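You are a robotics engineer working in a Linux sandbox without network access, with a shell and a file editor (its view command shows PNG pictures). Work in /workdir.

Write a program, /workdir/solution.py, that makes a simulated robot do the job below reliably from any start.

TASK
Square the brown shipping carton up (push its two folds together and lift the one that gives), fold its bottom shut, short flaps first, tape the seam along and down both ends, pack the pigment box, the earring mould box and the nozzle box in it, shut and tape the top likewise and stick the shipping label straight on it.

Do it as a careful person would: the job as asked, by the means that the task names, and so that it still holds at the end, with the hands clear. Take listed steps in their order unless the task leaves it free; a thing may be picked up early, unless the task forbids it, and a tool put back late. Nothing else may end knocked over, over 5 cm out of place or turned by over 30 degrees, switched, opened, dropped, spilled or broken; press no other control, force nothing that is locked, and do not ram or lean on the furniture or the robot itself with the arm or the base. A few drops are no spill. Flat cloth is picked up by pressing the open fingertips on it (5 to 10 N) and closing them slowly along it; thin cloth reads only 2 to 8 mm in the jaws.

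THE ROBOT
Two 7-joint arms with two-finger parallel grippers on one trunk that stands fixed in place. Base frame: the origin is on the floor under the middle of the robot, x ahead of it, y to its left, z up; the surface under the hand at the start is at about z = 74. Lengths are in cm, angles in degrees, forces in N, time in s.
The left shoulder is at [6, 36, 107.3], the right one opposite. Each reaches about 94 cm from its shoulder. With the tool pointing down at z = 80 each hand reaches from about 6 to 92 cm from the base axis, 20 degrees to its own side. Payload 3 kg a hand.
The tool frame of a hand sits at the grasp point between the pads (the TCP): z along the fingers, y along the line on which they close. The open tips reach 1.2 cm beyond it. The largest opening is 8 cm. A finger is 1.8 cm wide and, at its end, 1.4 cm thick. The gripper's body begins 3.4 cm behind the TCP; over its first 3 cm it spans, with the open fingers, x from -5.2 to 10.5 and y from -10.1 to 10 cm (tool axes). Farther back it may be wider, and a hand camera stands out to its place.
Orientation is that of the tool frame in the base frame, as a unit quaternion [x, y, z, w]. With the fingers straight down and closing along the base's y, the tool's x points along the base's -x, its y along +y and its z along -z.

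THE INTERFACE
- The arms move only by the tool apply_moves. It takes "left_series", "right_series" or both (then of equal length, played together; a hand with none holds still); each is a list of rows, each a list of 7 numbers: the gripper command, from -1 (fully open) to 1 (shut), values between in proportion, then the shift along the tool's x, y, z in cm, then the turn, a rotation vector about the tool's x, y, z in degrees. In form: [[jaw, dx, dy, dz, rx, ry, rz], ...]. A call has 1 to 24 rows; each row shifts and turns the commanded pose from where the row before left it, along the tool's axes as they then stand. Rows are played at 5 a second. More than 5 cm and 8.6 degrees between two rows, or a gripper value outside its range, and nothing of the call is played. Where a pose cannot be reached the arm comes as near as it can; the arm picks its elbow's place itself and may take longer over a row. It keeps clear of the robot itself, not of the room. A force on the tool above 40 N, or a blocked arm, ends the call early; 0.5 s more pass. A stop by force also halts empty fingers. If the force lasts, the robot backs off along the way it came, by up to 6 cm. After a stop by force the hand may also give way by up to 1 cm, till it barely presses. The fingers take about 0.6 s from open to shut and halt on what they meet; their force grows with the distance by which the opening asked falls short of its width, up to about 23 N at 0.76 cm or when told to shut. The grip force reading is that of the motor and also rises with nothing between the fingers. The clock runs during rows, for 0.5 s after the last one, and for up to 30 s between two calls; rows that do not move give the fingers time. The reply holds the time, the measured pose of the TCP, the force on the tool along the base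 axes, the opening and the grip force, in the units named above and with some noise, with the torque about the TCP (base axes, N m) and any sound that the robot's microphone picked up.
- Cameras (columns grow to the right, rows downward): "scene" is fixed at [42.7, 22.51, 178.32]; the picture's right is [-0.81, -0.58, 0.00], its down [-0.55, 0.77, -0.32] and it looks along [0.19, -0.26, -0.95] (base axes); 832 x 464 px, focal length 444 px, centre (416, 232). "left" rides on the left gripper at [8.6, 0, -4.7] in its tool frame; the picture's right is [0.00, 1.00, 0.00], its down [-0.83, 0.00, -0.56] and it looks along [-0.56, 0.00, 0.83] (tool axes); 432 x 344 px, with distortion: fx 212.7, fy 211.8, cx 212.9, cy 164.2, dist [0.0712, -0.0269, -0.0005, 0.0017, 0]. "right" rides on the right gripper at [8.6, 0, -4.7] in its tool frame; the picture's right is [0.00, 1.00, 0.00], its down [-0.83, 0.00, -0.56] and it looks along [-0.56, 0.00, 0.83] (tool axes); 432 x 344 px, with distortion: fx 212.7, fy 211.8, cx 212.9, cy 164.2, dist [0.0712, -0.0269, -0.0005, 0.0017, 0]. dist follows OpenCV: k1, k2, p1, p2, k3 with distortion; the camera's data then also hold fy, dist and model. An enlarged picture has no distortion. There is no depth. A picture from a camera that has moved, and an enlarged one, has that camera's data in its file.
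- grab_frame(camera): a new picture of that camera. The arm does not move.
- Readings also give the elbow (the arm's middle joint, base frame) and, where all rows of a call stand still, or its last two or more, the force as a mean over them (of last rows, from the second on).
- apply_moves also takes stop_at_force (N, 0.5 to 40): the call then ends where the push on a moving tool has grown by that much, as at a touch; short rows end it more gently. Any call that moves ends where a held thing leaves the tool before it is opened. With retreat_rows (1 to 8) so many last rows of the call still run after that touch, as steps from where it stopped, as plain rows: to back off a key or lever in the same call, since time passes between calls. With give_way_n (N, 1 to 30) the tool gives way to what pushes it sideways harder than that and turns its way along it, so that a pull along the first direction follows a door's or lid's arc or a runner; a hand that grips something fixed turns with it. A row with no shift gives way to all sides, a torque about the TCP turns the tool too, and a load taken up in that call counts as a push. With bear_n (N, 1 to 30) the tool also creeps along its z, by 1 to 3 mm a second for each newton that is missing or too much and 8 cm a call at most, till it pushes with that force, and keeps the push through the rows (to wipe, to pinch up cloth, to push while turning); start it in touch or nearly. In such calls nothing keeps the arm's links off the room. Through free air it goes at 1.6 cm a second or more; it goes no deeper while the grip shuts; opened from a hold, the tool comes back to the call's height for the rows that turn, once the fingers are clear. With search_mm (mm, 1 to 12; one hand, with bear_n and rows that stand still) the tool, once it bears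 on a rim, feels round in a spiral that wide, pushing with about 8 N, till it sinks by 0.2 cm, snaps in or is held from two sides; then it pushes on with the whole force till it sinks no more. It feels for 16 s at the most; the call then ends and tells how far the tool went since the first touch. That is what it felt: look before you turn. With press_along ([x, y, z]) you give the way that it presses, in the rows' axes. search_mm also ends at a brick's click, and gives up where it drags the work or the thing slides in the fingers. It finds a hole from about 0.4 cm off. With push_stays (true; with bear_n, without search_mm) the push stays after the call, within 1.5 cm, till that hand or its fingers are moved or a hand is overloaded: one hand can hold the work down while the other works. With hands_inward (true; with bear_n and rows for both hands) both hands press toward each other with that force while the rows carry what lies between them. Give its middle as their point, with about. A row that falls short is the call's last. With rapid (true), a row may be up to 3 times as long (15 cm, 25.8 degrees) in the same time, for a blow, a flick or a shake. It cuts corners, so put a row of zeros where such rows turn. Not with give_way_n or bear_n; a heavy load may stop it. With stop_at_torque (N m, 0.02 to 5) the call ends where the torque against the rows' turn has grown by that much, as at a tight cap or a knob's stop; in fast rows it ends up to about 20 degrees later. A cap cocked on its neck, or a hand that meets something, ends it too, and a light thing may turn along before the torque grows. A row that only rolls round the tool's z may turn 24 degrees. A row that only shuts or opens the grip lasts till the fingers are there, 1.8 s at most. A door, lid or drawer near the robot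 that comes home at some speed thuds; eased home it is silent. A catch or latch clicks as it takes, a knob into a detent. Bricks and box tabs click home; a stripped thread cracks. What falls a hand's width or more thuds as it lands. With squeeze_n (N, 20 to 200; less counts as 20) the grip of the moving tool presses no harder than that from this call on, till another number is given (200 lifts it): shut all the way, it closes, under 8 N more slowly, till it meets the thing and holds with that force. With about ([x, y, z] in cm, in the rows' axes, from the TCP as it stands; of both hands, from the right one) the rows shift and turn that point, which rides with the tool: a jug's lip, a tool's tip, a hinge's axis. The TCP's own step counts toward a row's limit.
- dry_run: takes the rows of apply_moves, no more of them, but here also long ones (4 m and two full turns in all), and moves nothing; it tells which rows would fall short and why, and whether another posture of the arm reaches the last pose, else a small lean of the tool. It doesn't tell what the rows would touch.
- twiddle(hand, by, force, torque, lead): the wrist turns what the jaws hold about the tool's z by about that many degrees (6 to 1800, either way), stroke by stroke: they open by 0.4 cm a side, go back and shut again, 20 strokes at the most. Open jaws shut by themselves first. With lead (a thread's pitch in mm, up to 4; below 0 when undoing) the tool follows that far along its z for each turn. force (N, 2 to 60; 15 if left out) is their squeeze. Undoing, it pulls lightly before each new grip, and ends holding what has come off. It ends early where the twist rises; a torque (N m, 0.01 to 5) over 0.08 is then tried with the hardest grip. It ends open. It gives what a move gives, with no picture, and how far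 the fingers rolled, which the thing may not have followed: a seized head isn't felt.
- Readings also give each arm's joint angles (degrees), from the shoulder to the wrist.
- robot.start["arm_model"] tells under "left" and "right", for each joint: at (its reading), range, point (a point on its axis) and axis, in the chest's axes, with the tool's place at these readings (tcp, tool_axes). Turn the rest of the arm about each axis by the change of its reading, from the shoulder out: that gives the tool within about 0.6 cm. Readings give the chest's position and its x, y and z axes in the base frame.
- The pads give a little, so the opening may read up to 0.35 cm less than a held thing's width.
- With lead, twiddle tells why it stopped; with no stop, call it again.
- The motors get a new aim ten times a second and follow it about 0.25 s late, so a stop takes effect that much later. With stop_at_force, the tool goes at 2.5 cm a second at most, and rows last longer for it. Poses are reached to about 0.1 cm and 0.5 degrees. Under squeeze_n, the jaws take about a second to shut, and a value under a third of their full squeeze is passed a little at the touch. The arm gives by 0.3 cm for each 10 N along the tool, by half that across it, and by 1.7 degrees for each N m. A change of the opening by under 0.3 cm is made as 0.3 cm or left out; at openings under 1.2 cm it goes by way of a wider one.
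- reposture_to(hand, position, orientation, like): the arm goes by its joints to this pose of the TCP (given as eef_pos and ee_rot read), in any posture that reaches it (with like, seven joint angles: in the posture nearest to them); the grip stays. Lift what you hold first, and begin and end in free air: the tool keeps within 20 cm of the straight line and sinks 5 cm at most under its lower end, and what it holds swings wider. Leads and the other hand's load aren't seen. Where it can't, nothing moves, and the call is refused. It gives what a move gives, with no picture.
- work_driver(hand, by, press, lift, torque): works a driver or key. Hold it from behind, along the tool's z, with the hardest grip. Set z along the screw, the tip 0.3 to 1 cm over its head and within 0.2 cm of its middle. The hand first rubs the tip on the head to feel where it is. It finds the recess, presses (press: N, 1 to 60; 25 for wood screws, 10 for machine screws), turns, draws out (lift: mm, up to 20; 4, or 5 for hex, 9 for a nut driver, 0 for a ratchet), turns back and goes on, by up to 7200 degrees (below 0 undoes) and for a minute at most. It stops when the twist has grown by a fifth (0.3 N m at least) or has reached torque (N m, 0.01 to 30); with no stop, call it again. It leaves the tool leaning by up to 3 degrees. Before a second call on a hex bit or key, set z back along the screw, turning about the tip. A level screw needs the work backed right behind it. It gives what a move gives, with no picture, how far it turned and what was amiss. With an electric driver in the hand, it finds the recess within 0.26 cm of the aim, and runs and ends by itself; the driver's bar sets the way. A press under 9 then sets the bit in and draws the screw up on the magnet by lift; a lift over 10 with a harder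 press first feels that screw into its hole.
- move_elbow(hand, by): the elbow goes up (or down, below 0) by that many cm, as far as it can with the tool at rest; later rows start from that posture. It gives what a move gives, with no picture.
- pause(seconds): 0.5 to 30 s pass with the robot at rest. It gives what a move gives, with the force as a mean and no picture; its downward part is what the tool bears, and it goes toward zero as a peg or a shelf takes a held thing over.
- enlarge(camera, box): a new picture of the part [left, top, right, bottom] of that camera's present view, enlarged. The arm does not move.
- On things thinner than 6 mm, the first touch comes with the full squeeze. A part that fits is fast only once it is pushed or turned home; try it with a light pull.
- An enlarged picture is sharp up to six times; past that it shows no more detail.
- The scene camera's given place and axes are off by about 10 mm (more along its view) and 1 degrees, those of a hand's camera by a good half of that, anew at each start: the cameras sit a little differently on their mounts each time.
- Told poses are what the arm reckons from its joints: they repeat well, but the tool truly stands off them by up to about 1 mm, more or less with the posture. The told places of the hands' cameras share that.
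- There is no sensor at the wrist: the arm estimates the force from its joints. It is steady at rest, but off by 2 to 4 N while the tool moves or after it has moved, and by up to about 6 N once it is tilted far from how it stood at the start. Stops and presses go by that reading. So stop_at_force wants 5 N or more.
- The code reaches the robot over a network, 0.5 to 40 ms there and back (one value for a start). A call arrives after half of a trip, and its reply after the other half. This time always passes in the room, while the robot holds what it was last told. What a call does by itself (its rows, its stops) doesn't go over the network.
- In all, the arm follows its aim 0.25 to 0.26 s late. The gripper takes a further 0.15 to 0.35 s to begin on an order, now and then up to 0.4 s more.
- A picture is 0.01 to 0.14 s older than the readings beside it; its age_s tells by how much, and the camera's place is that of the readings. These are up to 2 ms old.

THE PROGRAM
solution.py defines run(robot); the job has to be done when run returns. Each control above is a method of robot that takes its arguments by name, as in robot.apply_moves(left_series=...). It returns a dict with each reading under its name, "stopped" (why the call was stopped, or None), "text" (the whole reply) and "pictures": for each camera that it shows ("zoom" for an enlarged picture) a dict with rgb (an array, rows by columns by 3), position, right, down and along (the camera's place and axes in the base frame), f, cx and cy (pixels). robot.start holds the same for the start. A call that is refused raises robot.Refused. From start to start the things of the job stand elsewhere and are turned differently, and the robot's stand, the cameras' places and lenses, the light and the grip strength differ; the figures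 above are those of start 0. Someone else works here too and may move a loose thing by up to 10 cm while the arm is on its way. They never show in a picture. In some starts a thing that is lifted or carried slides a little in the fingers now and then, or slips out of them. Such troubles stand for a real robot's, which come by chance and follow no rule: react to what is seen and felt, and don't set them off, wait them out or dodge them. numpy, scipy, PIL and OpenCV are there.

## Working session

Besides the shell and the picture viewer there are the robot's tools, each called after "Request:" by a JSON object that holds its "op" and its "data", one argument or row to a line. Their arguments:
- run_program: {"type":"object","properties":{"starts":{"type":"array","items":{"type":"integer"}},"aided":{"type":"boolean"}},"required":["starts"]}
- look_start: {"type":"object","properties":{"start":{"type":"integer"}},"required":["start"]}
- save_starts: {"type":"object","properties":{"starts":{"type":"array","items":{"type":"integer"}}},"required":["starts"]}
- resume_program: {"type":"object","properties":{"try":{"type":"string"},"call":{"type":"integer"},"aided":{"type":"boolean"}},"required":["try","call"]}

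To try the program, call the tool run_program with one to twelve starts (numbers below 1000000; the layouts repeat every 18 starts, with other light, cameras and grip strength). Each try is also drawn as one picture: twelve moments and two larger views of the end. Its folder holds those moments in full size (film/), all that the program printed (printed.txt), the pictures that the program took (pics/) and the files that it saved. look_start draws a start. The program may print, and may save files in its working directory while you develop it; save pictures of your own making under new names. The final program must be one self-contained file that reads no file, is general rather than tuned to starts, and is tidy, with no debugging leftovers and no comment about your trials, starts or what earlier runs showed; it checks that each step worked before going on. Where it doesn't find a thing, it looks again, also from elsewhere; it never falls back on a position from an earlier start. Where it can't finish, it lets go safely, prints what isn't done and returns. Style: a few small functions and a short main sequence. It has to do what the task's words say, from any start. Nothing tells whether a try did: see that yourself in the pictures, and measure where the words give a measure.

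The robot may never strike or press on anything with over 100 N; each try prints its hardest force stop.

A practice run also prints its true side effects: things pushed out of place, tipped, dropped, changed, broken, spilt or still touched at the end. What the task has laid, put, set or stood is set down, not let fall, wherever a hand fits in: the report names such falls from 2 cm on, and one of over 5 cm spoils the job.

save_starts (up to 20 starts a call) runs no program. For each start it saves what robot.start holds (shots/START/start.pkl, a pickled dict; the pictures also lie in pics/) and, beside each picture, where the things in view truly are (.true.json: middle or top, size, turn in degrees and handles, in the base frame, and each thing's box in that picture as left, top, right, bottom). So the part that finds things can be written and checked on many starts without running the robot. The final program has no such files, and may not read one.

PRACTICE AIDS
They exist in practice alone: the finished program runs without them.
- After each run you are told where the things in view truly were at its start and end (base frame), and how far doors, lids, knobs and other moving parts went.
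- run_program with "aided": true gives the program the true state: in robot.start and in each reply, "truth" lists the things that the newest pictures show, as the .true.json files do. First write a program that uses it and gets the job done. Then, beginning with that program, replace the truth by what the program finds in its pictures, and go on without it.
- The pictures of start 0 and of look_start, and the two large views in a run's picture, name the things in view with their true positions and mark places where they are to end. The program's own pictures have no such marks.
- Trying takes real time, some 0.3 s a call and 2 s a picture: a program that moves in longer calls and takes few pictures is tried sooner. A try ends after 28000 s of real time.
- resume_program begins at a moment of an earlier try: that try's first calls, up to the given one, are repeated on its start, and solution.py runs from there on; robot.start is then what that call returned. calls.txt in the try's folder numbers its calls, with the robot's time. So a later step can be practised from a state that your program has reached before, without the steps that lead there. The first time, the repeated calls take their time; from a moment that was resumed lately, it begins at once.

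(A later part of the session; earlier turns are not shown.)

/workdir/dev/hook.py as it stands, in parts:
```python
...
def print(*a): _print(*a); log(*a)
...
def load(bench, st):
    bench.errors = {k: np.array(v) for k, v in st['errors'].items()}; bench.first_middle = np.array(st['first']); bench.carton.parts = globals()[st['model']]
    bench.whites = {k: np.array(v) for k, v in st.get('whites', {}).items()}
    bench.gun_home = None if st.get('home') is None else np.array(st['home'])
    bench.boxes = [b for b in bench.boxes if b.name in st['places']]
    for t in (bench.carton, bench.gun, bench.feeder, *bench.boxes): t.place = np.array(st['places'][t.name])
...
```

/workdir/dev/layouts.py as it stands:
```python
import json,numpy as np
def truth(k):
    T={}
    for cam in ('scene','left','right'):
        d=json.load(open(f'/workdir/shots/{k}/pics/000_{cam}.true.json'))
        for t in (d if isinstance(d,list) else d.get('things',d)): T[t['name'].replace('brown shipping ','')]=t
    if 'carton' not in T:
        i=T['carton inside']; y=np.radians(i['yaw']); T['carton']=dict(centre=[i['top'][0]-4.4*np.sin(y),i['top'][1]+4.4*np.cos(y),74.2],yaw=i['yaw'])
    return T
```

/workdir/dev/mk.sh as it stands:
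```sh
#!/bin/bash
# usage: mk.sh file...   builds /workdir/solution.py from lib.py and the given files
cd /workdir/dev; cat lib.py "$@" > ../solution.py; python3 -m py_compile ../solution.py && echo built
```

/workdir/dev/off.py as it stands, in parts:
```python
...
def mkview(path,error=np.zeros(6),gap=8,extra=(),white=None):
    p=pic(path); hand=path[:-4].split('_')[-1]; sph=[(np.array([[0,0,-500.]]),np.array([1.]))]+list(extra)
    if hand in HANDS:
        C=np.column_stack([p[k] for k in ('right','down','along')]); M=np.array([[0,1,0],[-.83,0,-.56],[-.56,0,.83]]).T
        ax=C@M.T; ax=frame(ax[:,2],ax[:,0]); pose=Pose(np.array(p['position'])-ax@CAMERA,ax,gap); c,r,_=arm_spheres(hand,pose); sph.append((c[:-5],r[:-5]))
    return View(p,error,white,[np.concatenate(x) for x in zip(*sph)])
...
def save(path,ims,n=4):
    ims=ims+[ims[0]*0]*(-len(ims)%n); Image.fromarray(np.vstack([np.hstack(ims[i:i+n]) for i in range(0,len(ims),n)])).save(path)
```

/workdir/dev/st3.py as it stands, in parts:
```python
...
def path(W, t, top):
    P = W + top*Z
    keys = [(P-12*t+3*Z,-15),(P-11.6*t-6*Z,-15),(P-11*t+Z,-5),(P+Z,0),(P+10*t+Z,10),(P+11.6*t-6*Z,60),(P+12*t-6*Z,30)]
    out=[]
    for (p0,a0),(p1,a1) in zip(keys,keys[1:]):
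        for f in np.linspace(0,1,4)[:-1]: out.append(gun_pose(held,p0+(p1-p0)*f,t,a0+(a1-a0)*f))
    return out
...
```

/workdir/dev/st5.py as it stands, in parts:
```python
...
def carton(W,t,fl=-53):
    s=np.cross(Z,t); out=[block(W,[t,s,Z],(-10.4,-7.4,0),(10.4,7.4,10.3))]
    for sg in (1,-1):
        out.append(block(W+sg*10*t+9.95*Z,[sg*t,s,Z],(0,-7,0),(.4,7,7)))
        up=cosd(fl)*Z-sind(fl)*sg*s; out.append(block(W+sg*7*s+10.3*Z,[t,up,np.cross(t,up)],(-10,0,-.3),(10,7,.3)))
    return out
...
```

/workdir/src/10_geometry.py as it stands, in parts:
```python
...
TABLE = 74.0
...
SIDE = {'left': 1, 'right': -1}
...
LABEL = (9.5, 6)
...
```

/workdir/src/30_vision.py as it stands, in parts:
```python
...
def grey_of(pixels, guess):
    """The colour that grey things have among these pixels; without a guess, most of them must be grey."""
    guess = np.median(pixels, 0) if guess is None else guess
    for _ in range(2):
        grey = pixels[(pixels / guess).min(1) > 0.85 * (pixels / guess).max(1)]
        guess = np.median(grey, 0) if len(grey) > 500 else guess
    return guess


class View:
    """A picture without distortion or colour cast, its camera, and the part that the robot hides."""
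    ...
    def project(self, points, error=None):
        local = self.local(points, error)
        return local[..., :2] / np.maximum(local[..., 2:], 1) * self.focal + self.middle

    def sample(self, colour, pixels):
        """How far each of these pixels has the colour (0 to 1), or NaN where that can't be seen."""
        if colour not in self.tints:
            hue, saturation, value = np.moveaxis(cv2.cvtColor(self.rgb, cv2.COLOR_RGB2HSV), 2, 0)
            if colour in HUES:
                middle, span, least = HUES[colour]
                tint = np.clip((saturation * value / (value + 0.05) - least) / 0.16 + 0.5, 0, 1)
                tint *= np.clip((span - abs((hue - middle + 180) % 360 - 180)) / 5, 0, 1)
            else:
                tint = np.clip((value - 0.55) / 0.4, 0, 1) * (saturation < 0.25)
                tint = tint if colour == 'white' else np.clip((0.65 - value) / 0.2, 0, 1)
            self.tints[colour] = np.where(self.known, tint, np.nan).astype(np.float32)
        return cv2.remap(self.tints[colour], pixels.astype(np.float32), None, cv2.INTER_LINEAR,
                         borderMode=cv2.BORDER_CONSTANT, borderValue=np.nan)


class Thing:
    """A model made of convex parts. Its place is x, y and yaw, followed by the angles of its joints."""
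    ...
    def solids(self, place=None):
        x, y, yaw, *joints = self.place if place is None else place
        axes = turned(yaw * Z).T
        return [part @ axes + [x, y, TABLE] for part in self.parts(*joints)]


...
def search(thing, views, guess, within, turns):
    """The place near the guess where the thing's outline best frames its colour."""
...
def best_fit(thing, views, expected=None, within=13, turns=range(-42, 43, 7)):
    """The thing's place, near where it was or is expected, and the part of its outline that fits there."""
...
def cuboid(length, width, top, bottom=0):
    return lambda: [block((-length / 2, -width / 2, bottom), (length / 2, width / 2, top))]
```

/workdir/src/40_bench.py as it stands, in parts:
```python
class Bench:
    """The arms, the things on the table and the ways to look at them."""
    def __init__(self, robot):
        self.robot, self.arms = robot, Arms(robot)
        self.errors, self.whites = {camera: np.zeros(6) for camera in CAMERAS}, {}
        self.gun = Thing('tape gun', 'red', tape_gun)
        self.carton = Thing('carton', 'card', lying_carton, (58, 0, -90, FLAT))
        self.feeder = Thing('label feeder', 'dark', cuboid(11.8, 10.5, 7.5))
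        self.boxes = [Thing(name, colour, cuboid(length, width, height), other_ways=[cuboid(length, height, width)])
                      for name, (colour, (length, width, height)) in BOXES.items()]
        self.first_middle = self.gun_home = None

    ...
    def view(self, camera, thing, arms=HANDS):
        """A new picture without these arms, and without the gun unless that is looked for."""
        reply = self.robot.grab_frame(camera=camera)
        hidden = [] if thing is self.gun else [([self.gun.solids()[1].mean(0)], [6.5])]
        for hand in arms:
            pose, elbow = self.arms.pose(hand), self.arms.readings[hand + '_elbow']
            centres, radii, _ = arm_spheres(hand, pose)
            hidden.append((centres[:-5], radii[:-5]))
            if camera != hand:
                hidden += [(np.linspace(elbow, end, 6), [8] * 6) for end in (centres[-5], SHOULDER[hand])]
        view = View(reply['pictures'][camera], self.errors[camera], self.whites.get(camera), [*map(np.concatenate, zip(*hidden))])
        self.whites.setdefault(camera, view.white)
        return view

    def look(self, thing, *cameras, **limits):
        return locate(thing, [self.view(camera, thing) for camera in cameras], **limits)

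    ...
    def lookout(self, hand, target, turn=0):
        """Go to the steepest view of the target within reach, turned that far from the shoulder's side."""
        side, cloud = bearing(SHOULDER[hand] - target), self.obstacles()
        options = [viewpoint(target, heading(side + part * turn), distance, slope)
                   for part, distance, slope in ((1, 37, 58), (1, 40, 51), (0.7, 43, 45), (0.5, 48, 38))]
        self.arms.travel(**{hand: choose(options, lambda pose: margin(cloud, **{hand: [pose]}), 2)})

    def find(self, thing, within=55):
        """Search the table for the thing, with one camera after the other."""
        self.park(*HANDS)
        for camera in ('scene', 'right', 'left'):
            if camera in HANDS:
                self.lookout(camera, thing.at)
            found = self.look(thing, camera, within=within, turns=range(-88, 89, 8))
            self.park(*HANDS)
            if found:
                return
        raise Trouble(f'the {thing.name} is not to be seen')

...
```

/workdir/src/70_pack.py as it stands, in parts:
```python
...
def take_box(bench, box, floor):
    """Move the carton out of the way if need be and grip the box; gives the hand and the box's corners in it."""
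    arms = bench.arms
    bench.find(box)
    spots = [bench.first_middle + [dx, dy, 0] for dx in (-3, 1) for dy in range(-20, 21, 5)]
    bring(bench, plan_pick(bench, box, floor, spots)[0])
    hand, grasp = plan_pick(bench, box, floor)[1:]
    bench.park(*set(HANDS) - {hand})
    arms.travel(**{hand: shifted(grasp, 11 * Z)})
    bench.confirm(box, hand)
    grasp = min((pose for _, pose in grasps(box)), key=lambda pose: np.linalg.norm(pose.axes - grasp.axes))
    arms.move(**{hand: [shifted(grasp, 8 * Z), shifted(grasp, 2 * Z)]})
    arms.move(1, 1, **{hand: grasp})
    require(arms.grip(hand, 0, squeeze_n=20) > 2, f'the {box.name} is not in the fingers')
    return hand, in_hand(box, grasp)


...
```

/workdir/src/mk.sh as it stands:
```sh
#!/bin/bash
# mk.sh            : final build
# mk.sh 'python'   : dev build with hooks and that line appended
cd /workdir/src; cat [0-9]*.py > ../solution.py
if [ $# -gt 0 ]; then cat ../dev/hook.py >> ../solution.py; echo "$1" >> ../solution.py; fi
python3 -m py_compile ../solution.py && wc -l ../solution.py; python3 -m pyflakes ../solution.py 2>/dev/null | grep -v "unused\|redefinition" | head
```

Request:
{"op": "run_program", "data": {
  "starts": [0,2,7],
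  "aided": true
}}

```text
start 0: the program ran to its end; ended at 188 s after 122 calls; force stops 0; side effects: none; picture: runs/079_start0/film.png
truly, at the start (base frame, cm): brown shipping carton middle [59.3, -1.7, 74.2], turned -77.0 degrees; pigment box middle [82.2, -18.5, 75.7], turned 136.0 degrees; brown shipping carton inside top [55.0, -2.7, 81.3], turned -77.0 degrees; earring mould box middle [79.6, -34.5, 75.5], turned -104.0 degrees; nozzle box middle [77.2, 0.9, 75.4], turned -175.0 degrees; shipping label middle [67.2, 40.7, 81.5], turned -118.0 degrees; brown shipping carton back bottom flap middle [54.0, -17.3, 75.1], turned to 0.0 degrees (shut 90.0, open 0.0); brown shipping carton back wall middle [62.4, -15.4, 75.1], turned to 178.0 degrees (shut 90.0, open 0.0); brown shipping carton back top flap middle [70.8, -13.5, 75.1], turned to 0.0 degrees (shut 90.0, open 0.0); red tape gun middle [63.8, 21.2, 76.9], turned 4.0 degrees; brown shipping carton front bottom flap middle [50.9, -3.6, 74.2], turned to 0.0 degrees (shut 90.0, open 0.0); brown shipping carton left bottom flap middle [50.6, -0.6, 74.8], turned to 0.0 degrees (shut 90.0, open 0.0); brown shipping carton left wall middle [58.7, 1.2, 74.8], turned to 2.0 degrees (shut 90.0, open 0.0); brown shipping carton left top flap middle [66.7, 3.0, 74.8], turned to 0.0 degrees (shut 90.0, open 0.0); brown shipping carton front top flap middle [67.8, 0.2, 74.2], turned to 0.0 degrees (shut 90.0, open 0.0); label feeder middle [70.3, 39.0, 77.7], turned -118.0 degrees
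truly, at the end (base frame, cm): brown shipping carton middle [59.3, -1.7, 74.2], turned -77.0 degrees; pigment box middle [82.2, -18.5, 75.7], turned 136.0 degrees; brown shipping carton inside top [55.0, -2.7, 81.3], turned -77.0 degrees; earring mould box middle [79.6, -34.5, 75.5], turned -104.0 degrees; nozzle box middle [77.2, 0.9, 75.4], turned -175.0 degrees; shipping label middle [67.2, 40.7, 81.5], turned -118.0 degrees
truly, parts that move: brown shipping carton back bottom flap turns from 90 (shut) to 0 (open) degrees: 0 at the start, 0 to 0 on the way, 0 at the end; brown shipping carton back wall turns from 90 (shut) to 0 (open) degrees: 178 at the start, 178 to 178 on the way, 178 at the end; brown shipping carton back top flap turns from 90 (shut) to 0 (open) degrees: 0 at the start, 0 to 0 on the way, 0 at the end; brown shipping carton front bottom flap turns from 90 (shut) to 0 (open) degrees: 0 at the start, 0 to 0 on the way, 0 at the end; brown shipping carton left bottom flap turns from 90 (shut) to 0 (open) degrees: 0 at the start, 0 to 0 on the way, 0 at the end; brown shipping carton left wall turns from 90 (shut) to 0 (open) degrees: 2 at the start, 2 to 2 on the way, 2 at the end; brown shipping carton left top flap turns from 90 (shut) to 0 (open) degrees: 0 at the start, 0 to 0 on the way, 0 at the end; brown shipping carton front top flap turns from 90 (shut) to 0 (open) degrees: 0 at the start, 0 to 0 on the way, 0 at the end
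Trying to find the things: the label feeder is not to be seen
Trying to find the things: the label feeder is not to be seen
Trying to find the things: the label feeder is not to be seen
FAILED find the things

start 2: the program ran to its end; ended at 547 s after 310 calls; force stops 0; side effects: none; picture: runs/079_start2/film.png
truly, at the start (base frame, cm): brown shipping carton middle [53.4, -7.5, 74.2], turned -101.0 degrees; pigment box middle [73.8, -23.8, 75.7], turned 79.0 degrees; brown shipping carton inside top [49.0, -6.6, 81.3], turned -101.0 degrees; earring mould box middle [62.1, -42.8, 75.5], turned 155.0 degrees; nozzle box middle [72.6, -8.6, 75.4], turned 115.0 degrees; shipping label middle [57.3, 35.4, 81.5], turned -102.0 degrees; red tape gun middle [60.6, 17.7, 76.9], turned -5.0 degrees; label feeder middle [60.8, 34.7, 77.7], turned -102.0 degrees; brown shipping carton left bottom flap middle [45.9, -2.9, 74.8], turned to 0.0 degrees (shut 90.0, open 0.0); brown shipping carton left wall middle [54.0, -4.5, 74.8], turned to 2.0 degrees (shut 90.0, open 0.0); brown shipping carton back wall middle [50.6, -21.2, 75.1], turned to 178.0 degrees (shut 90.0, open 0.0); brown shipping carton front bottom flap middle [44.9, -5.7, 74.2], turned to 0.0 degrees (shut 90.0, open 0.0); brown shipping carton back top flap middle [59.0, -22.9, 75.1], turned to 0.0 degrees (shut 90.0, open 0.0); brown shipping carton left top flap middle [62.0, -6.1, 74.8], turned to 0.0 degrees (shut 90.0, open 0.0); brown shipping carton back bottom flap middle [42.1, -19.5, 75.1], turned to 0.0 degrees (shut 90.0, open 0.0); brown shipping carton front top flap middle [61.8, -9.2, 74.2], turned to 0.0 degrees (shut 90.0, open 0.0)
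truly, at the end (base frame, cm): brown shipping carton middle [54.4, -8.6, 79.2], turned 20.0 degrees; pigment box middle [73.8, -23.8, 75.7], turned 79.0 degrees; brown shipping carton inside top [56.8, -15.4, 74.8], turned 20.0 degrees; earring mould box middle [62.1, -42.8, 75.5], turned 155.0 degrees; nozzle box middle [72.6, -8.6, 75.4], turned 115.0 degrees; shipping label middle [57.3, 35.4, 81.5], turned -102.0 degrees; brown shipping carton left top flap middle [47.5, -18.7, 87.5], turned to 0.0 degrees (shut 90.0, open 0.0)
truly, parts that move: brown shipping carton left bottom flap turns from 90 (shut) to 0 (open) degrees: 0 at the start, 0 to 109.7 on the way, 89.9 at the end; brown shipping carton left wall turns from 90 (shut) to 0 (open) degrees: 2 at the start, 2 to 135 on the way, 87.3 at the end; brown shipping carton back wall turns from 90 (shut) to 0 (open) degrees: 178 at the start, 45 to 178 on the way, 92.7 at the end; brown shipping carton front bottom flap turns from 90 (shut) to 0 (open) degrees: 0 at the start, -96 to 90.6 on the way, 90.2 at the end; brown shipping carton back top flap turns from 90 (shut) to 0 (open) degrees: 0 at the start, -94.7 to 3.7 on the way, -53 at the end; brown shipping carton left top flap turns from 90 (shut) to 0 (open) degrees: 0 at the start, 0 to 0 on the way, 0 at the end; brown shipping carton back bottom flap turns from 90 (shut) to 0 (open) degrees: 0 at the start, -94.5 to 90.3 on the way, 90.2 at the end; brown shipping carton front top flap turns from 90 (shut) to 0 (open) degrees: 0 at the start, -95.3 to 1.5 on the way, -53.4 at the end
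Trying to pack the pigment box: the pigment box is not to be seen
Trying to pack the pigment box: the pigment box is not to be seen
Trying to pack the pigment box: the pigment box is not to be seen
FAILED pack the pigment box

start 7: the program ran to its end; ended at 534 s after 310 calls; force stops 0; side effects: none; picture: runs/079_start7/film.png
truly, at the start (base frame, cm): brown shipping carton middle [57.5, -6.6, 74.2], turned -101.0 degrees; pigment box middle [75.8, -23.2, 75.7], turned -108.0 degrees; brown shipping carton inside top [53.1, -5.8, 81.3], turned -101.0 degrees; earring mould box middle [78.5, 4.5, 75.5], turned 92.0 degrees; nozzle box middle [71.0, 7.0, 75.4], turned 94.0 degrees; shipping label middle [53.4, 37.3, 81.5], turned -53.0 degrees; brown shipping carton back bottom flap middle [46.4, -18.7, 75.1], turned to 0.0 degrees (shut 90.0, open 0.0); red tape gun middle [60.4, 18.7, 76.9], turned 1.0 degrees; brown shipping carton back wall middle [54.8, -20.4, 75.1], turned to 178.0 degrees (shut 90.0, open 0.0); brown shipping carton back top flap middle [63.3, -22.0, 75.1], turned to 0.0 degrees (shut 90.0, open 0.0); label feeder middle [56.2, 39.5, 77.7], turned -53.0 degrees; brown shipping carton front bottom flap middle [49.0, -5.0, 74.2], turned to 0.0 degrees (shut 90.0, open 0.0); brown shipping carton left bottom flap middle [50.0, -2.1, 74.8], turned to 0.0 degrees (shut 90.0, open 0.0); brown shipping carton left wall middle [58.1, -3.7, 74.8], turned to 2.0 degrees (shut 90.0, open 0.0); brown shipping carton front top flap middle [66.0, -8.3, 74.2], turned to 0.0 degrees (shut 90.0, open 0.0); brown shipping carton left top flap middle [66.2, -5.3, 74.8], turned to 0.0 degrees (shut 90.0, open 0.0)
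truly, at the end (base frame, cm): brown shipping carton middle [57.1, -9.2, 79.2], turned 15.0 degrees; pigment box middle [75.8, -23.2, 75.7], turned -108.0 degrees; brown shipping carton inside top [59.0, -16.1, 74.8], turned 15.0 degrees; earring mould box middle [78.5, 4.5, 75.5], turned 92.0 degrees; nozzle box middle [71.0, 7.0, 75.4], turned 94.0 degrees; shipping label middle [53.4, 37.3, 81.5], turned -53.0 degrees; label feeder middle [56.2, 39.5, 77.7], turned -53.0 degrees; brown shipping carton left top flap middle [49.4, -18.7, 87.5], turned to -0.0 degrees (shut 90.0, open 0.0)
truly, parts that move: brown shipping carton back bottom flap turns from 90 (shut) to 0 (open) degrees: 0 at the start, -95.1 to 90.3 on the way, 90.2 at the end; brown shipping carton back wall turns from 90 (shut) to 0 (open) degrees: 178 at the start, 45 to 178 on the way, 92.4 at the end; brown shipping carton back top flap turns from 90 (shut) to 0 (open) degrees: 0 at the start, -94.7 to 1.5 on the way, -52.9 at the end; brown shipping carton front bottom flap turns from 90 (shut) to 0 (open) degrees: 0 at the start, -95.9 to 90.6 on the way, 90.2 at the end; brown shipping carton left bottom flap turns from 90 (shut) to 0 (open) degrees: 0 at the start, 0 to 110.1 on the way, 89.9 at the end; brown shipping carton left wall turns from 90 (shut) to 0 (open) degrees: 2 at the start, 2 to 135 on the way, 87.6 at the end; brown shipping carton front top flap turns from 90 (shut) to 0 (open) degrees: 0 at the start, -94.9 to 1.1 on the way, -53 at the end; brown shipping carton left top flap turns from 90 (shut) to 0 (open) degrees: 0 at the start, 0 to 0 on the way, -0 at the end
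Trying to pack the pigment box: the pigment box is not to be seen
Trying to pack the pigment box: the pigment box is not to be seen
Trying to pack the pigment box: the pigment box is not to be seen
FAILED pack the pigment box
```

```bash
cd /workdir; head -9 runs/079_start0/log.txt; sed -n '/== 7/,$p' runs/079_start2/log.txt | head -75; sed -n '/== 12/,$p' runs/079_start7/log.txt | head
```

```text
== 0 find the things call 0 t 0
  L1 tape gu q1.00 [61 23  5] err [-2.41  1.34  0.52] 
  L2 carton q1.00 [ 57   0 -77   3] err [-2.45  1.33 -0.29] BW=178
  L3 tape gu q1.00 [64 21  4] err [-0.07  0.    0.41] 
  L4 label f q0.22 [58  0  0] err [-12.3 -39.   28. ] 
  L5 label f q0.41 [58  0  0] err [-12.3 -39.   28. ] 
  L6 label f q0.01 [58  0  0] err [-12.3 -39.   28. ] 
Trying to find the things: the label feeder is not to be seen
  L7 tape gu q1.00 [64 21  4] err [-0.05 -0.    0.39] 
== 7 fold the long bottom flaps call 136 t 229
  L20 carton q0.77 [ 57 -14  25  87 -52  64 -53  61] err [-0.14 -0.17  0.47] BBF=-53 FBF=-54 LBF=64 RBF=63
   . 143 fold_long_flaps:834 r[-3  2  5]
   . 144 push:825 l[-3  1 17]
   . 145 fold_long_flaps:836 l[-1 -2 16]
   . 146 push:825 l[-3  1 16] r[-2 -4 15]
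  L21 carton q0.80 [ 57 -15  19  87  51  73  50  81] err [-0.13 -0.03 -0.18] BBF=51 FBF=51
== 8 tape the bottom call 155 t 268
  L22 tape gu q0.96 [61 18 -4] err [0.2  0.06 0.52] 
  L23 tape gu q0.89 [61 18 -4] err [0.04 0.03 0.59] 
  L24 grip q0.69 roller [-17.48  -3.28   5.57] true [-17.41  -3.35   5.61]
     roller 172 [14.05  0.03  8.12] F [-2.9  3.6 -3.7]
  L25 carton q0.76 [ 57 -15  19  88  51  74  48  81] err [-0.02 -0.17  0.02] BBF=51 FBF=51
     roller 175 [13.45  0.   -4.23] F [-2.4  3.1 -1.3]
     roller 176 [13.48  0.05 -4.18] F [-2.4  2.8 -2.6]
     roller 177 [13.47  0.05 -4.16] F [-2.4  2.6 -2.6]
     roller 178 [11.27 -0.05 -4.24] F [ 3.1  5.2 -3. ]
     roller 179 [11.24 -0.13 -0.96] F [ 0.8  3.1 -4. ]
     roller 180 [6.19 0.03 1.22] F [1.  4.2 6.8]
     roller 181 [6.14 0.05 1.22] F [0.1 3.9 6.7]
     roller 182 [6.09 0.04 1.24] F [-2.7  3.8  7.8]
     roller 183 [ 6.05 -0.01  1.23] F [-2.1  2.3  7.5]
   . 184 lay_tape:941  heard: rip, rip, rip, rip
     roller 184 [-5.73 -0.06  1.05] F [0.6 4.3 6.3]
     roller 185 [-9.71 -0.03  1.1 ] F [-1.5  3.5  2.4]
     roller 186 [-12.43  -0.07  -1.39] F [-2.2  3.4 -1.6]
     roller 187 [-11.5    0.02  -1.69] F [-7.3  3.4 -1.4]
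     roller 188 [-11.36  -0.01  -3.9 ] F [-6.9  4.1 -0.3]
     roller 189 [-11.37   0.02  -4.63] F [-5.1  3.  -0.9]
     roller 190 [-11.3    0.09  -4.61] F [-7.   4.  -2.7]
     roller 191 [-11.24   0.01  -4.59] F [-4.3  4.2 -3.8]
   . 192 lay_tape:949  heard: snap
     roller 192 [-11.28  -0.02  -4.53] F [-7.8  4.7 -3.5]
     roller 193 [-15.97   0.04   0.22] F [-3.5  3.6 -4.5]
   . 195 rise:233 r[-3  2 -4]
   . 196 travel:238 r[-3  4 -4]
   . 197 reposture:244 r[-4  3 -3]
  L26 carton q0.76 [ 57 -15  20  87  82  83  85  89] err [-0.14 -0.12 -0.47] BW=93 LW=87 RW=87
== 9 put the tape gun back call 207 t 378
  L27 tape gu q1.00 [61 18 -4] err [0.2  0.03 0.54] 
== 10 turn it over call 211 t 385
   . 212 reposture:244 l[6 0 2]
   . 213 reposture:244 l[5 0 2]
   . 214 face_each_other:679 l[ 6 -2  2]
  L28 carton q0.85 [ 57 -15  20  88  79  86  77  89] err [-0.32 -0.11  0.12] BW=93 LW=87 RW=87
   . 218 flip:689 l[6 0 3]
   . 219 flip:690 l[3 8 2] r[-1 -5  0]
   . 220 flip:691 l[3 7 2]
   . 221 flip:691 l[2 8 2] r[-1 -5  2]
   . 222 flip:692 l[1 6 6]
   . 223 flip:693 l[ 5 -1  1]
   . 224 flip:694 l[ 7 -1  2] r[-4  3  2]
  L29 carton q0.87 [ 57 -15  20  92   3   2  -1   0] err [ 0.46 -0.   -0.29] BW=93 LW=87 RW=87
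== 11 open the long top flaps out call 231 t 422
  L30 carton q0.72 [ 57 -15  20  92   2   1   0   0] err [ 0.4   0.09 -0.33] BW=93 LW=87 RW=87
   . 237 spread_long_flaps:778 l[0 0 6] r[-2  0  7]
  L31 carton q0.88 [ 57 -15  19  92 -53   2 -52   0] err [ 0.43  0.15 -0.79] BTF=-53 BW=93 FTF=-53 LW=87 RW=87
== 12 pack the pigment box call 246 t 441
  inside pigment scene 0.0
  L32 pigment q0.36 [ 74 -24  78] err [ 0.12 -0.19 -0.92] 
  L33 pigment q0.36 [ 74 -24  78] err [ 0.12 -0.19 -0.92] 
  L34 pigment q0.15 [ 74 -24  78] err [ 0.12 -0.19 -0.92] 
Trying to pack the pigment box: the pigment box is not to be seen
  L35 carton q0.88 [ 57 -15  19  92 -53   2 -52   0] err [ 0.43  0.14 -0.91] BTF=-53 BW=93 FTF=-53 LW=87 RW=87
  inside pigment scene 0.0
  L36 pigment q0.38 [ 74 -24  78] err [ 0.12 -0.19 -0.92] 
  L37 pigment q0.38 [ 74 -24  78] err [ 0.12 -0.19 -0.92] 
  L38 pigment q0.15 [ 74 -24  78] err [ 0.12 -0.19 -0.92] 
Trying to pack the pigment box: the pigment box is not to be seen
  L39 carton q0.89 [ 57 -15  19  92 -53   1 -52   1] err [ 0.42  0.17 -0.83] BTF=-53 BW=93 FTF=-53 LW=87 RW=87
  inside pigment scene 0.0
  L40 pigment q0.38 [ 74 -24  78] err [ 0.12 -0.19 -0.92] 
  L41 pigment q0.38 [ 74 -24  78] err [ 0.12 -0.19 -0.92] 
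  L42 pigment q0.15 [ 74 -24  78] err [ 0.12 -0.19 -0.92] 
Trying to pack the pigment box: the pigment box is not to be seen
== 12 pack the pigment box call 246 t 429
  inside pigment scene 0.0
  L32 pigment q0.53 [ 76 -23  72] err [ 0.1  -0.12  0.43] 
  L33 pigment q0.30 [ 76 -23  72] err [ 0.1  -0.12  0.43] 
  L34 pigment q0.10 [ 76 -23  72] err [ 0.1  -0.12  0.43] 
Trying to pack the pigment box: the pigment box is not to be seen
  L35 carton q0.96 [ 59 -16  14  92 -53   2 -52   0] err [ 0.35  0.13 -0.52] BTF=-53 FTF=-53
  inside pigment scene 0.0
  L36 pigment q0.53 [ 76 -23  72] err [ 0.1  -0.12  0.43] 
  L37 pigment q0.27 [ 76 -23  72] err [ 0.1  -0.12  0.43] 
```

```bash
cd /workdir && python3 -c "
from PIL import Image; import numpy as np
f=['079_start0/L004','079_start0/L005','079_start0/L006','079_start2/L032','079_start2/L033','079_start2/L034','079_start7/L032','079_start7/L033','079_start7/L034']
i=[np.array(Image.open('runs/%s.jpg'%x)) for x in f]
Image.fromarray(np.vstack([np.hstack(i[k:k+3]) for k in (0,3,6)])).save('/tmp/a.png')"
```

```text
(no output)
```

View /tmp/a.png

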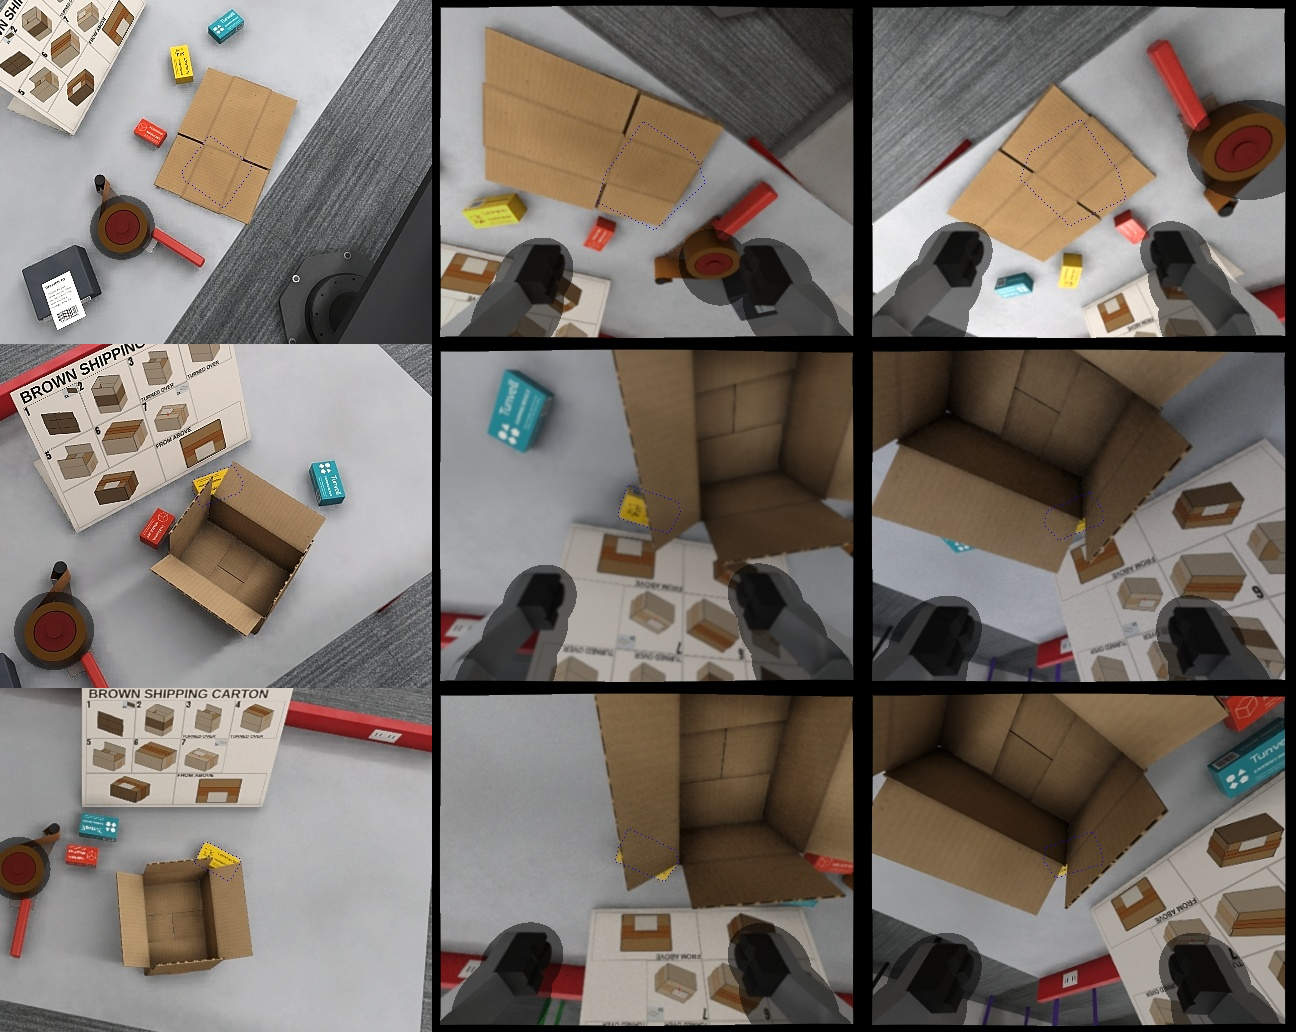

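```bash
cd /workdir && cat > dev/tc3.py <<'EOF'
from off import *
from layouts import truth
ims=[]
P=sorted(glob.glob('/workdir/runs/079_start0/pics/*scene.png'))
v=mkview(P[5]); f=Thing('f','dark',cuboid(11.8,10.5,7.5))
p=search(f,[v],f.place,55,range(-88,89,8)); print(p, v.white)
t=v.tints['dark']; ims=[np.dstack([np.nan_to_num(t)*255]*3).astype(np.uint8), np.clip(v.rgb*150,0,255).astype(np.uint8)]
for q in v.project(f.solids(p)[0]): cv2.circle(ims[1],tuple(np.int32(q)),3,(255,0,0),-1)
save('/tmp/a.png',ims,2)
for k in range(18):
    T=truth(k); print(k,[ (n[:6],np.round(T[n]['centre'][:2]).astype(int).tolist()) for n in ('carton','red tape gun','shipping label','label feeder') if n in T])
EOF
cd dev; python3 tc3.py
```

```text
[68.5 40.5 64. ] [0.53 0.55 0.54]
0 [('carton', [59, -2]), ('red ta', [64, 21]), ('shippi', [67, 41]), ('label ', [70, 39])]
1 [('carton', [36, -17]), ('red ta', [44, 12]), ('shippi', [39, 33]), ('label ', [43, 34])]
2 [('carton', [53, -8]), ('red ta', [61, 18]), ('shippi', [57, 35]), ('label ', [61, 35])]
3 [('carton', [64, -24]), ('red ta', [69, 11]), ('shippi', [67, 28]), ('label ', [71, 28])]
4 [('carton', [58, -15]), ('red ta', [68, 18]), ('shippi', [67, 38]), ('label ', [70, 40])]
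5 [('carton', [61, -16]), ('red ta', [74, 11]), ('shippi', [68, 28]), ('label ', [72, 29])]
6 [('carton', [67, -24]), ('red ta', [80, 5]), ('shippi', [73, 26]), ('label ', [77, 27])]
7 [('carton', [58, -7]), ('red ta', [60, 19]), ('shippi', [53, 37]), ('label ', [56, 40])]
8 [('carton', [56, -13]), ('red ta', [62, 11]), ('shippi', [55, 28]), ('label ', [58, 30])]
9 [('carton', [58, -15]), ('red ta', [63, 15]), ('shippi', [50, 32]), ('label ', [53, 32])]
10 [('carton', [52, -30]), ('red ta', [57, 11]), ('shippi', [58, 28]), ('label ', [62, 27])]
11 [('carton', [57, -11]), ('red ta', [62, 16]), ('shippi', [67, 37]), ('label ', [70, 35])]
12 [('carton', [52, -11]), ('red ta', [60, 15]), ('shippi', [59, 32]), ('label ', [63, 32])]
13 [('carton', [55, -21]), ('red ta', [64, 13]), ('shippi', [60, 28]), ('label ', [64, 29])]
14 [('carton', [63, -21]), ('red ta', [69, 7]), ('shippi', [71, 24])]
15 [('carton', [54, -3]), ('red ta', [65, 18]), ('shippi', [51, 39]), ('label ', [55, 39])]
16 [('carton', [60, -20]), ('red ta', [66, 7]), ('shippi', [70, 27]), ('label ', [72, 29])]
17 [('carton', [44, 3]), ('red ta', [59, 26]), ('shippi', [49, 42]), ('label ', [52, 42])]
```

View /tmp/a.png

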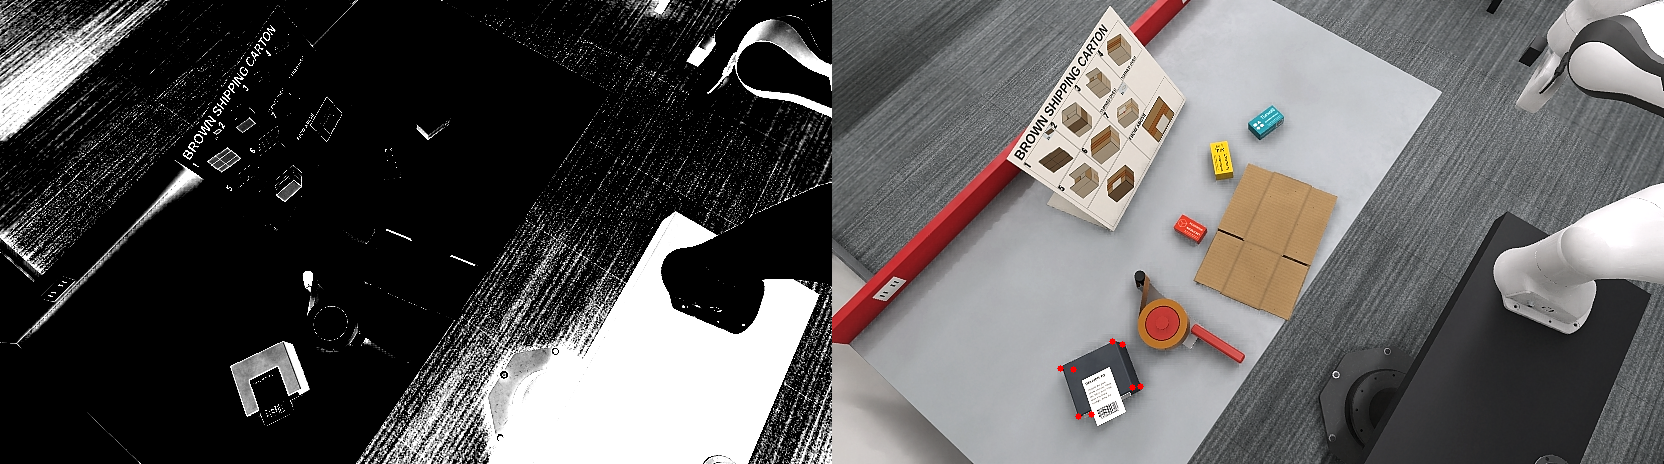

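```bash
cd /workdir && python3 - <<'EOF'
import sys; sys.path.insert(0,'dev'); from ed import sub
sub('30','''    """The colour that grey things have among these pixels; without a guess, most of them must be grey."""''','''    """The colour of the lighter grey things, such as the table; without a guess, most pixels must be grey."""''')
sub('30','''np.median(grey, 0) if len(grey) > 500''','''np.percentile(grey, 75, axis=0) if len(grey) > 500''')
sub('30','''    def sample(self''','''    def hide(self, solids, above):
        """Leave out what the parts of these solids over that height cover."""
        covered = np.zeros(self.known.shape, np.uint8)
        for solid in solids:
            if solid[:, 2].max() > above:
                cv2.fillConvexPoly(covered, cv2.convexHull(np.int32(self.project(np.maximum(solid, [-np.inf, -np.inf, above])))), 1)
        self.known &= cv2.dilate(covered, np.ones((5, 5))) == 0

    def sample(self''')
sub('40','''        """A new picture without these arms, and without the gun unless that is looked for."""''','''        """A new picture in which to look for the thing, without these arms, the gun or the carton before it."""''')
sub('40','''        self.whites.setdefault(camera, view.white)
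''','''        self.whites.setdefault(camera, view.white)
        if thing in self.boxes:
            view.hide(self.carton.solids(), TABLE + 4.5)
''')
sub('40','''                self.lookout(camera, thing.at)''','''                self.lookout(camera, thing.at, -50 * SIDE[camera])''')
sub('70','''    bench.find(box)
    spots''','''    bench.look(box, 'scene')
    spots''')
sub('40','''Thing('label feeder', 'dark', cuboid(11.8, 10.5, 7.5))''','''Thing('label feeder', 'dark', cuboid(11.8, 10.5, 7.5), (60, 25, 0))''')
EOF
src/mk.sh "TRIES=3"; cat > dev/tc4.py <<'EOF'
from off import *
import pickle
from layouts import truth
S.locate=S._locate
class R:
    def __init__(s,st): s.start=st
    def grab_frame(s,camera): return s.start
def one(k):
    st=pickle.load(open(f'/workdir/shots/{k}/start.pkl','rb')); b=Bench(R(st)); T=truth(k); o='%2d'%k
    for th,n in [(b.gun,'red tape gun'),(b.carton,'carton'),(b.feeder,'label feeder')]+[(x,x.name) for x in b.boxes]+[(None,'shipping label')]:
        lim=dict(within=55)
        if th is None: th=Thing('label','white',cuboid(*LABEL,7.55,7.45),b.feeder.place); lim=dict(within=7)
        v=b.view('scene',th); p,q=best_fit(th,[v],turns=range(-88,89,8),**lim)
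        if q>.5: th.place=p
        t=T.get(n); e=np.linalg.norm(p[:2]-t['centre'][:2]) if t else np.nan
        vis=np.isfinite(v.sample('red',v.project(np.array([[t['centre']]])))).all() if t else 0
        o+=' | %s q%.2f e%4.1f%s'%(n[:4],q,e,' ' if vis else 'H')
    return o
if __name__=='__main__':
    from multiprocessing import Pool
    for o in Pool(2).map(one,range(18)): print(o)
EOF
cd dev; time python3 tc4.py
```

```text
1299 ../solution.py
 0 | red  q0.14 e22.4H | cart q0.97 e 2.8H | labe q0.78 e 2.0  | pigm q1.00 e 2.8  | earr q0.89 e 2.8  | nozz q0.96 e 2.7  | ship q1.00 e 2.6 
 1 | red  q0.88 e 0.5  | cart q0.85 e 1.3  | labe q0.29 e29.9  | pigm q0.86 e 1.0  | earr q0.82 e 1.3  | nozz q1.00 e 0.9  | ship q0.04 e16.9 
 2 | red  q0.12 e51.6H | cart q0.67 e 2.8  | labe q0.74 e 1.0H | pigm q0.89 e 1.4  | earr q0.52 e 1.5H | nozz q0.97 e 1.4  | ship q0.96 e 0.7H
 3 | red  q0.20 e12.3H | cart q0.86 e 3.7  | labe q0.24 e48.8H | pigm q0.12 e 4.6  | earr q0.87 e 4.3  | nozz q0.52 e 4.2  | ship q0.00 e 7.7H
 4 | red  q0.72 e 4.2H | cart q0.92 e 2.1  | labe q0.78 e 2.6  | pigm q0.86 e 2.4  | earr q0.91 e 2.3  | nozz q1.00 e 2.4  | ship q1.00 e 2.7 
 5 | red  q0.11 e21.2H | cart q1.00 e 1.6  | labe q0.28 e38.3H | pigm q0.86 e 1.9  | earr q0.88 e 2.0  | nozz q1.00 e 1.8  | ship q0.00 e 8.9H
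 6 | red  q0.96 e 1.3  | cart q1.00 e 1.6  | labe q0.93 e 1.6  | pigm q0.91 e 1.5  | earr q0.91 e 1.6  | nozz q0.85 e 1.5  | ship q0.84 e 1.2H
 7 | red  q0.42 e50.5H | cart q0.64 e 2.7  | labe q0.12 e39.7H | pigm q0.84 e 3.6  | earr q0.65 e 3.3  | nozz q0.72 e 3.1  | ship q0.36 e21.2H
 8 | red  q1.00 e 2.4  | cart q1.00 e 2.2  | labe q0.33 e56.2H | pigm q1.00 e 2.4  | earr q1.00 e 2.3  | nozz q0.84 e 2.3  | ship q0.00 e 5.5H
 9 | red  q0.17 e12.4H | cart q0.84 e 0.9  | labe q0.13 e34.9H | pigm q1.00 e 1.1  | earr q1.00 e 0.8  | nozz q0.38 e47.1H | ship q0.00 e12.4H
10 | red  q0.27 e53.5H | cart q0.95 e 2.7  | labe q0.69 e 3.1  | pigm q0.74 e 2.8  | earr q0.87 e 2.8  | nozz q0.40 e43.6  | ship q0.76 e 3.0 
11 | red  q0.13 e23.8H | cart q1.00 e 0.9  | labe q0.02 e43.2H | pigm q1.00 e 0.7  | earr q0.88 e 0.9  | nozz q1.00 e 0.4  | ship q0.32 e21.0H
12 | red  q0.09 e16.1  | cart q0.94 e 2.0  | labe q0.29 e31.7H | pigm q0.88 e 1.9  | earr q0.91 e 1.9  | nozz q0.52 e 1.7  | ship q0.44 e17.7H
13 | red  q0.42 e 7.3H | cart q1.00 e 2.2  | labe q0.94 e 2.7H | pigm q0.90 e 2.9  | earr q0.88 e 3.2  | nozz q0.32 e15.2H | ship q0.60 e 2.2H
14 | red  q0.97 e 1.9  | cart q1.00 e 2.0  | labe q0.83 e nanH | pigm q0.86 e 1.9  | earr q1.00 e 1.9  | nozz q0.90 e 2.2  | ship q0.95 e 2.1 
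15 | red  q0.15 e59.2H | cart q0.97 e 2.2  | labe q0.20 e16.1H | pigm q0.97 e 2.1  | earr q0.67 e 2.3  | nozz q0.81 e 2.0  | ship q0.00 e16.1H
16 | red  q0.17 e39.4H | cart q1.00 e 0.8  | labe q0.09 e54.7H | pigm q1.00 e 0.9  | earr q0.94 e 0.3  | nozz q0.89 e 0.6  | ship q0.00 e 9.8H
17 | red  q0.52 e50.8H | cart q1.00 e 0.6  | labe q0.25 e37.8H | pigm q0.78 e 0.9  | earr q0.96 e 1.0  | nozz q1.00 e 0.8  | ship q0.16 e20.8H
real	0m21.596s
user	0m42.334s
sys	0m0.392s
```

```bash
cd /workdir/dev && cat > /tmp/t.py <<'EOF'
import sys; sys.path.insert(0,'/workdir/dev')
from tc4 import *
st=pickle.load(open('/workdir/shots/1/start.pkl','rb')); b=Bench(R(st)); v=b.view('scene',b.feeder); p,q=best_fit(b.feeder,[v],turns=range(-88,89,8),within=55); print(p,q)
im=np.clip(v.rgb*170,0,255).astype(np.uint8); im[~v.known]//=2
save('/tmp/a.png',[np.dstack([np.nan_to_num(v.tints['dark'])*255]*3).astype(np.uint8),im],2)
EOF
python3 /tmp/t.py
```

```text
[15.4  21.13 90.72] 0.29411764705882354
```

View /tmp/a.png

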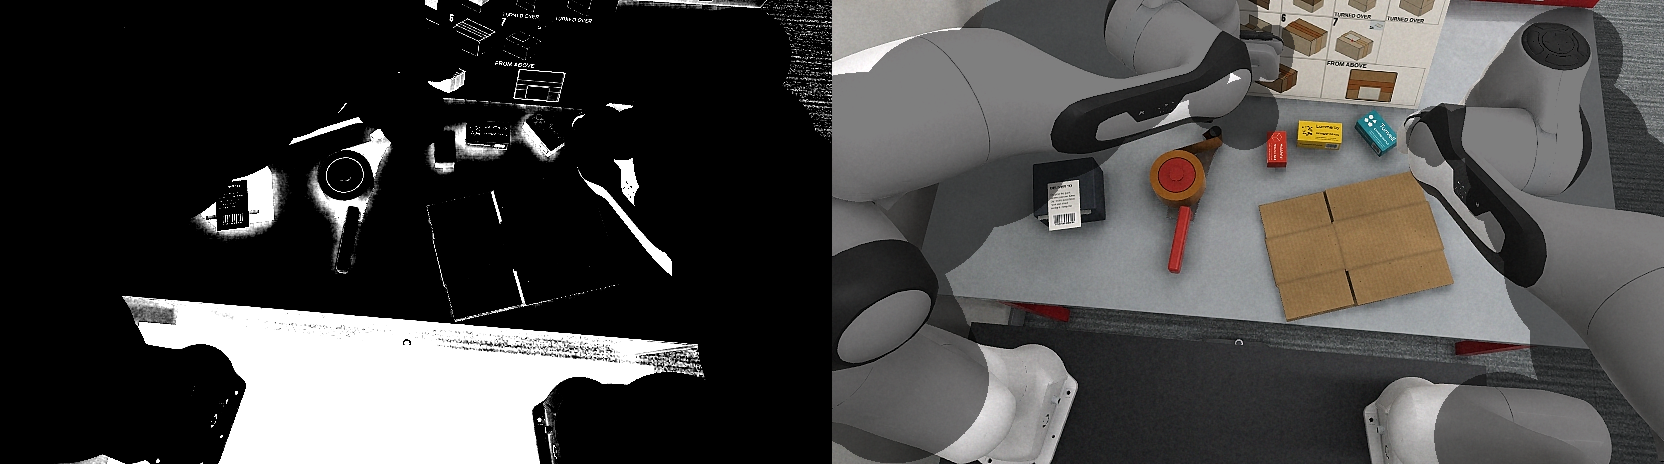

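```bash
cd /workdir/dev && cat > /tmp/t.py <<'EOF'
import sys; sys.path.insert(0,'/workdir/dev')
from tc4 import *
for k in (0,1,2,4,6,10,13,14):
    st=pickle.load(open(f'/workdir/shots/{k}/start.pkl','rb')); b=Bench(R(st)); T=truth(k); t=T.get('label feeder') or T['shipping label']; f=b.feeder; f.place=np.array([*t['centre'][:2],t['yaw']])
    v=View(st['pictures']['scene'],np.zeros(6),None,[np.array([[0,0,-500.]]),np.array([1.])]); f.place,q=best_fit(f,[v],within=5)
    m=np.zeros(v.known.shape,np.uint8); cv2.fillConvexPoly(m,cv2.convexHull(np.int32(v.project(f.solids()[0]))),1); val=v.rgb.max(2)
    inner=(m-cv2.erode(m,np.ones((9,9))))&cv2.erode(m,np.ones((3,3))); ring=cv2.dilate(m,np.ones((9,9)))-cv2.dilate(m,np.ones((3,3))); far=cv2.dilate(m,np.ones((41,41)))-cv2.dilate(m,np.ones((31,31)))
    print(k,'q%.2f'%q,v.white,*[np.percentile(val[x>0],[10,50,75]) for x in (inner,ring,far)])
EOF
python3 /tmp/t.py
```

```text
0 q0.78 [0.66 0.67 0.66] [0.25 0.41 0.44] [0.58 0.76 0.89] [0.74 0.91 0.96]
1 q0.35 [0.7  0.72 0.71] [0.09 0.21 0.26] [0.39 0.51 0.59] [0.22 0.59 0.66]
2 q0.49 [0.65 0.67 0.71] [0.24 0.36 0.43] [0.28 0.76 0.88] [0.62 0.9  1.1 ]
4 q0.78 [0.6  0.61 0.58] [0.21 0.34 0.36] [0.56 0.72 0.83] [0.71 0.84 0.86]
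6 q0.69 [0.65 0.67 0.69] [0.2  0.36 0.4 ] [0.38 0.67 0.8 ] [0.41 0.82 0.86]
10 q0.45 [0.6 0.6 0.6] [0.16 0.36 0.4 ] [0.39 0.66 0.88] [0.31 0.78 0.86]
13 q0.58 [0.62 0.64 0.62] [0.26 0.35 0.4 ] [0.38 0.62 0.8 ] [0.41 0.82 0.86]
14 q0.83 [0.72 0.75 0.74] [0.21 0.4  0.43] [0.57 0.76 0.89] [0.59 0.89 0.91]
```

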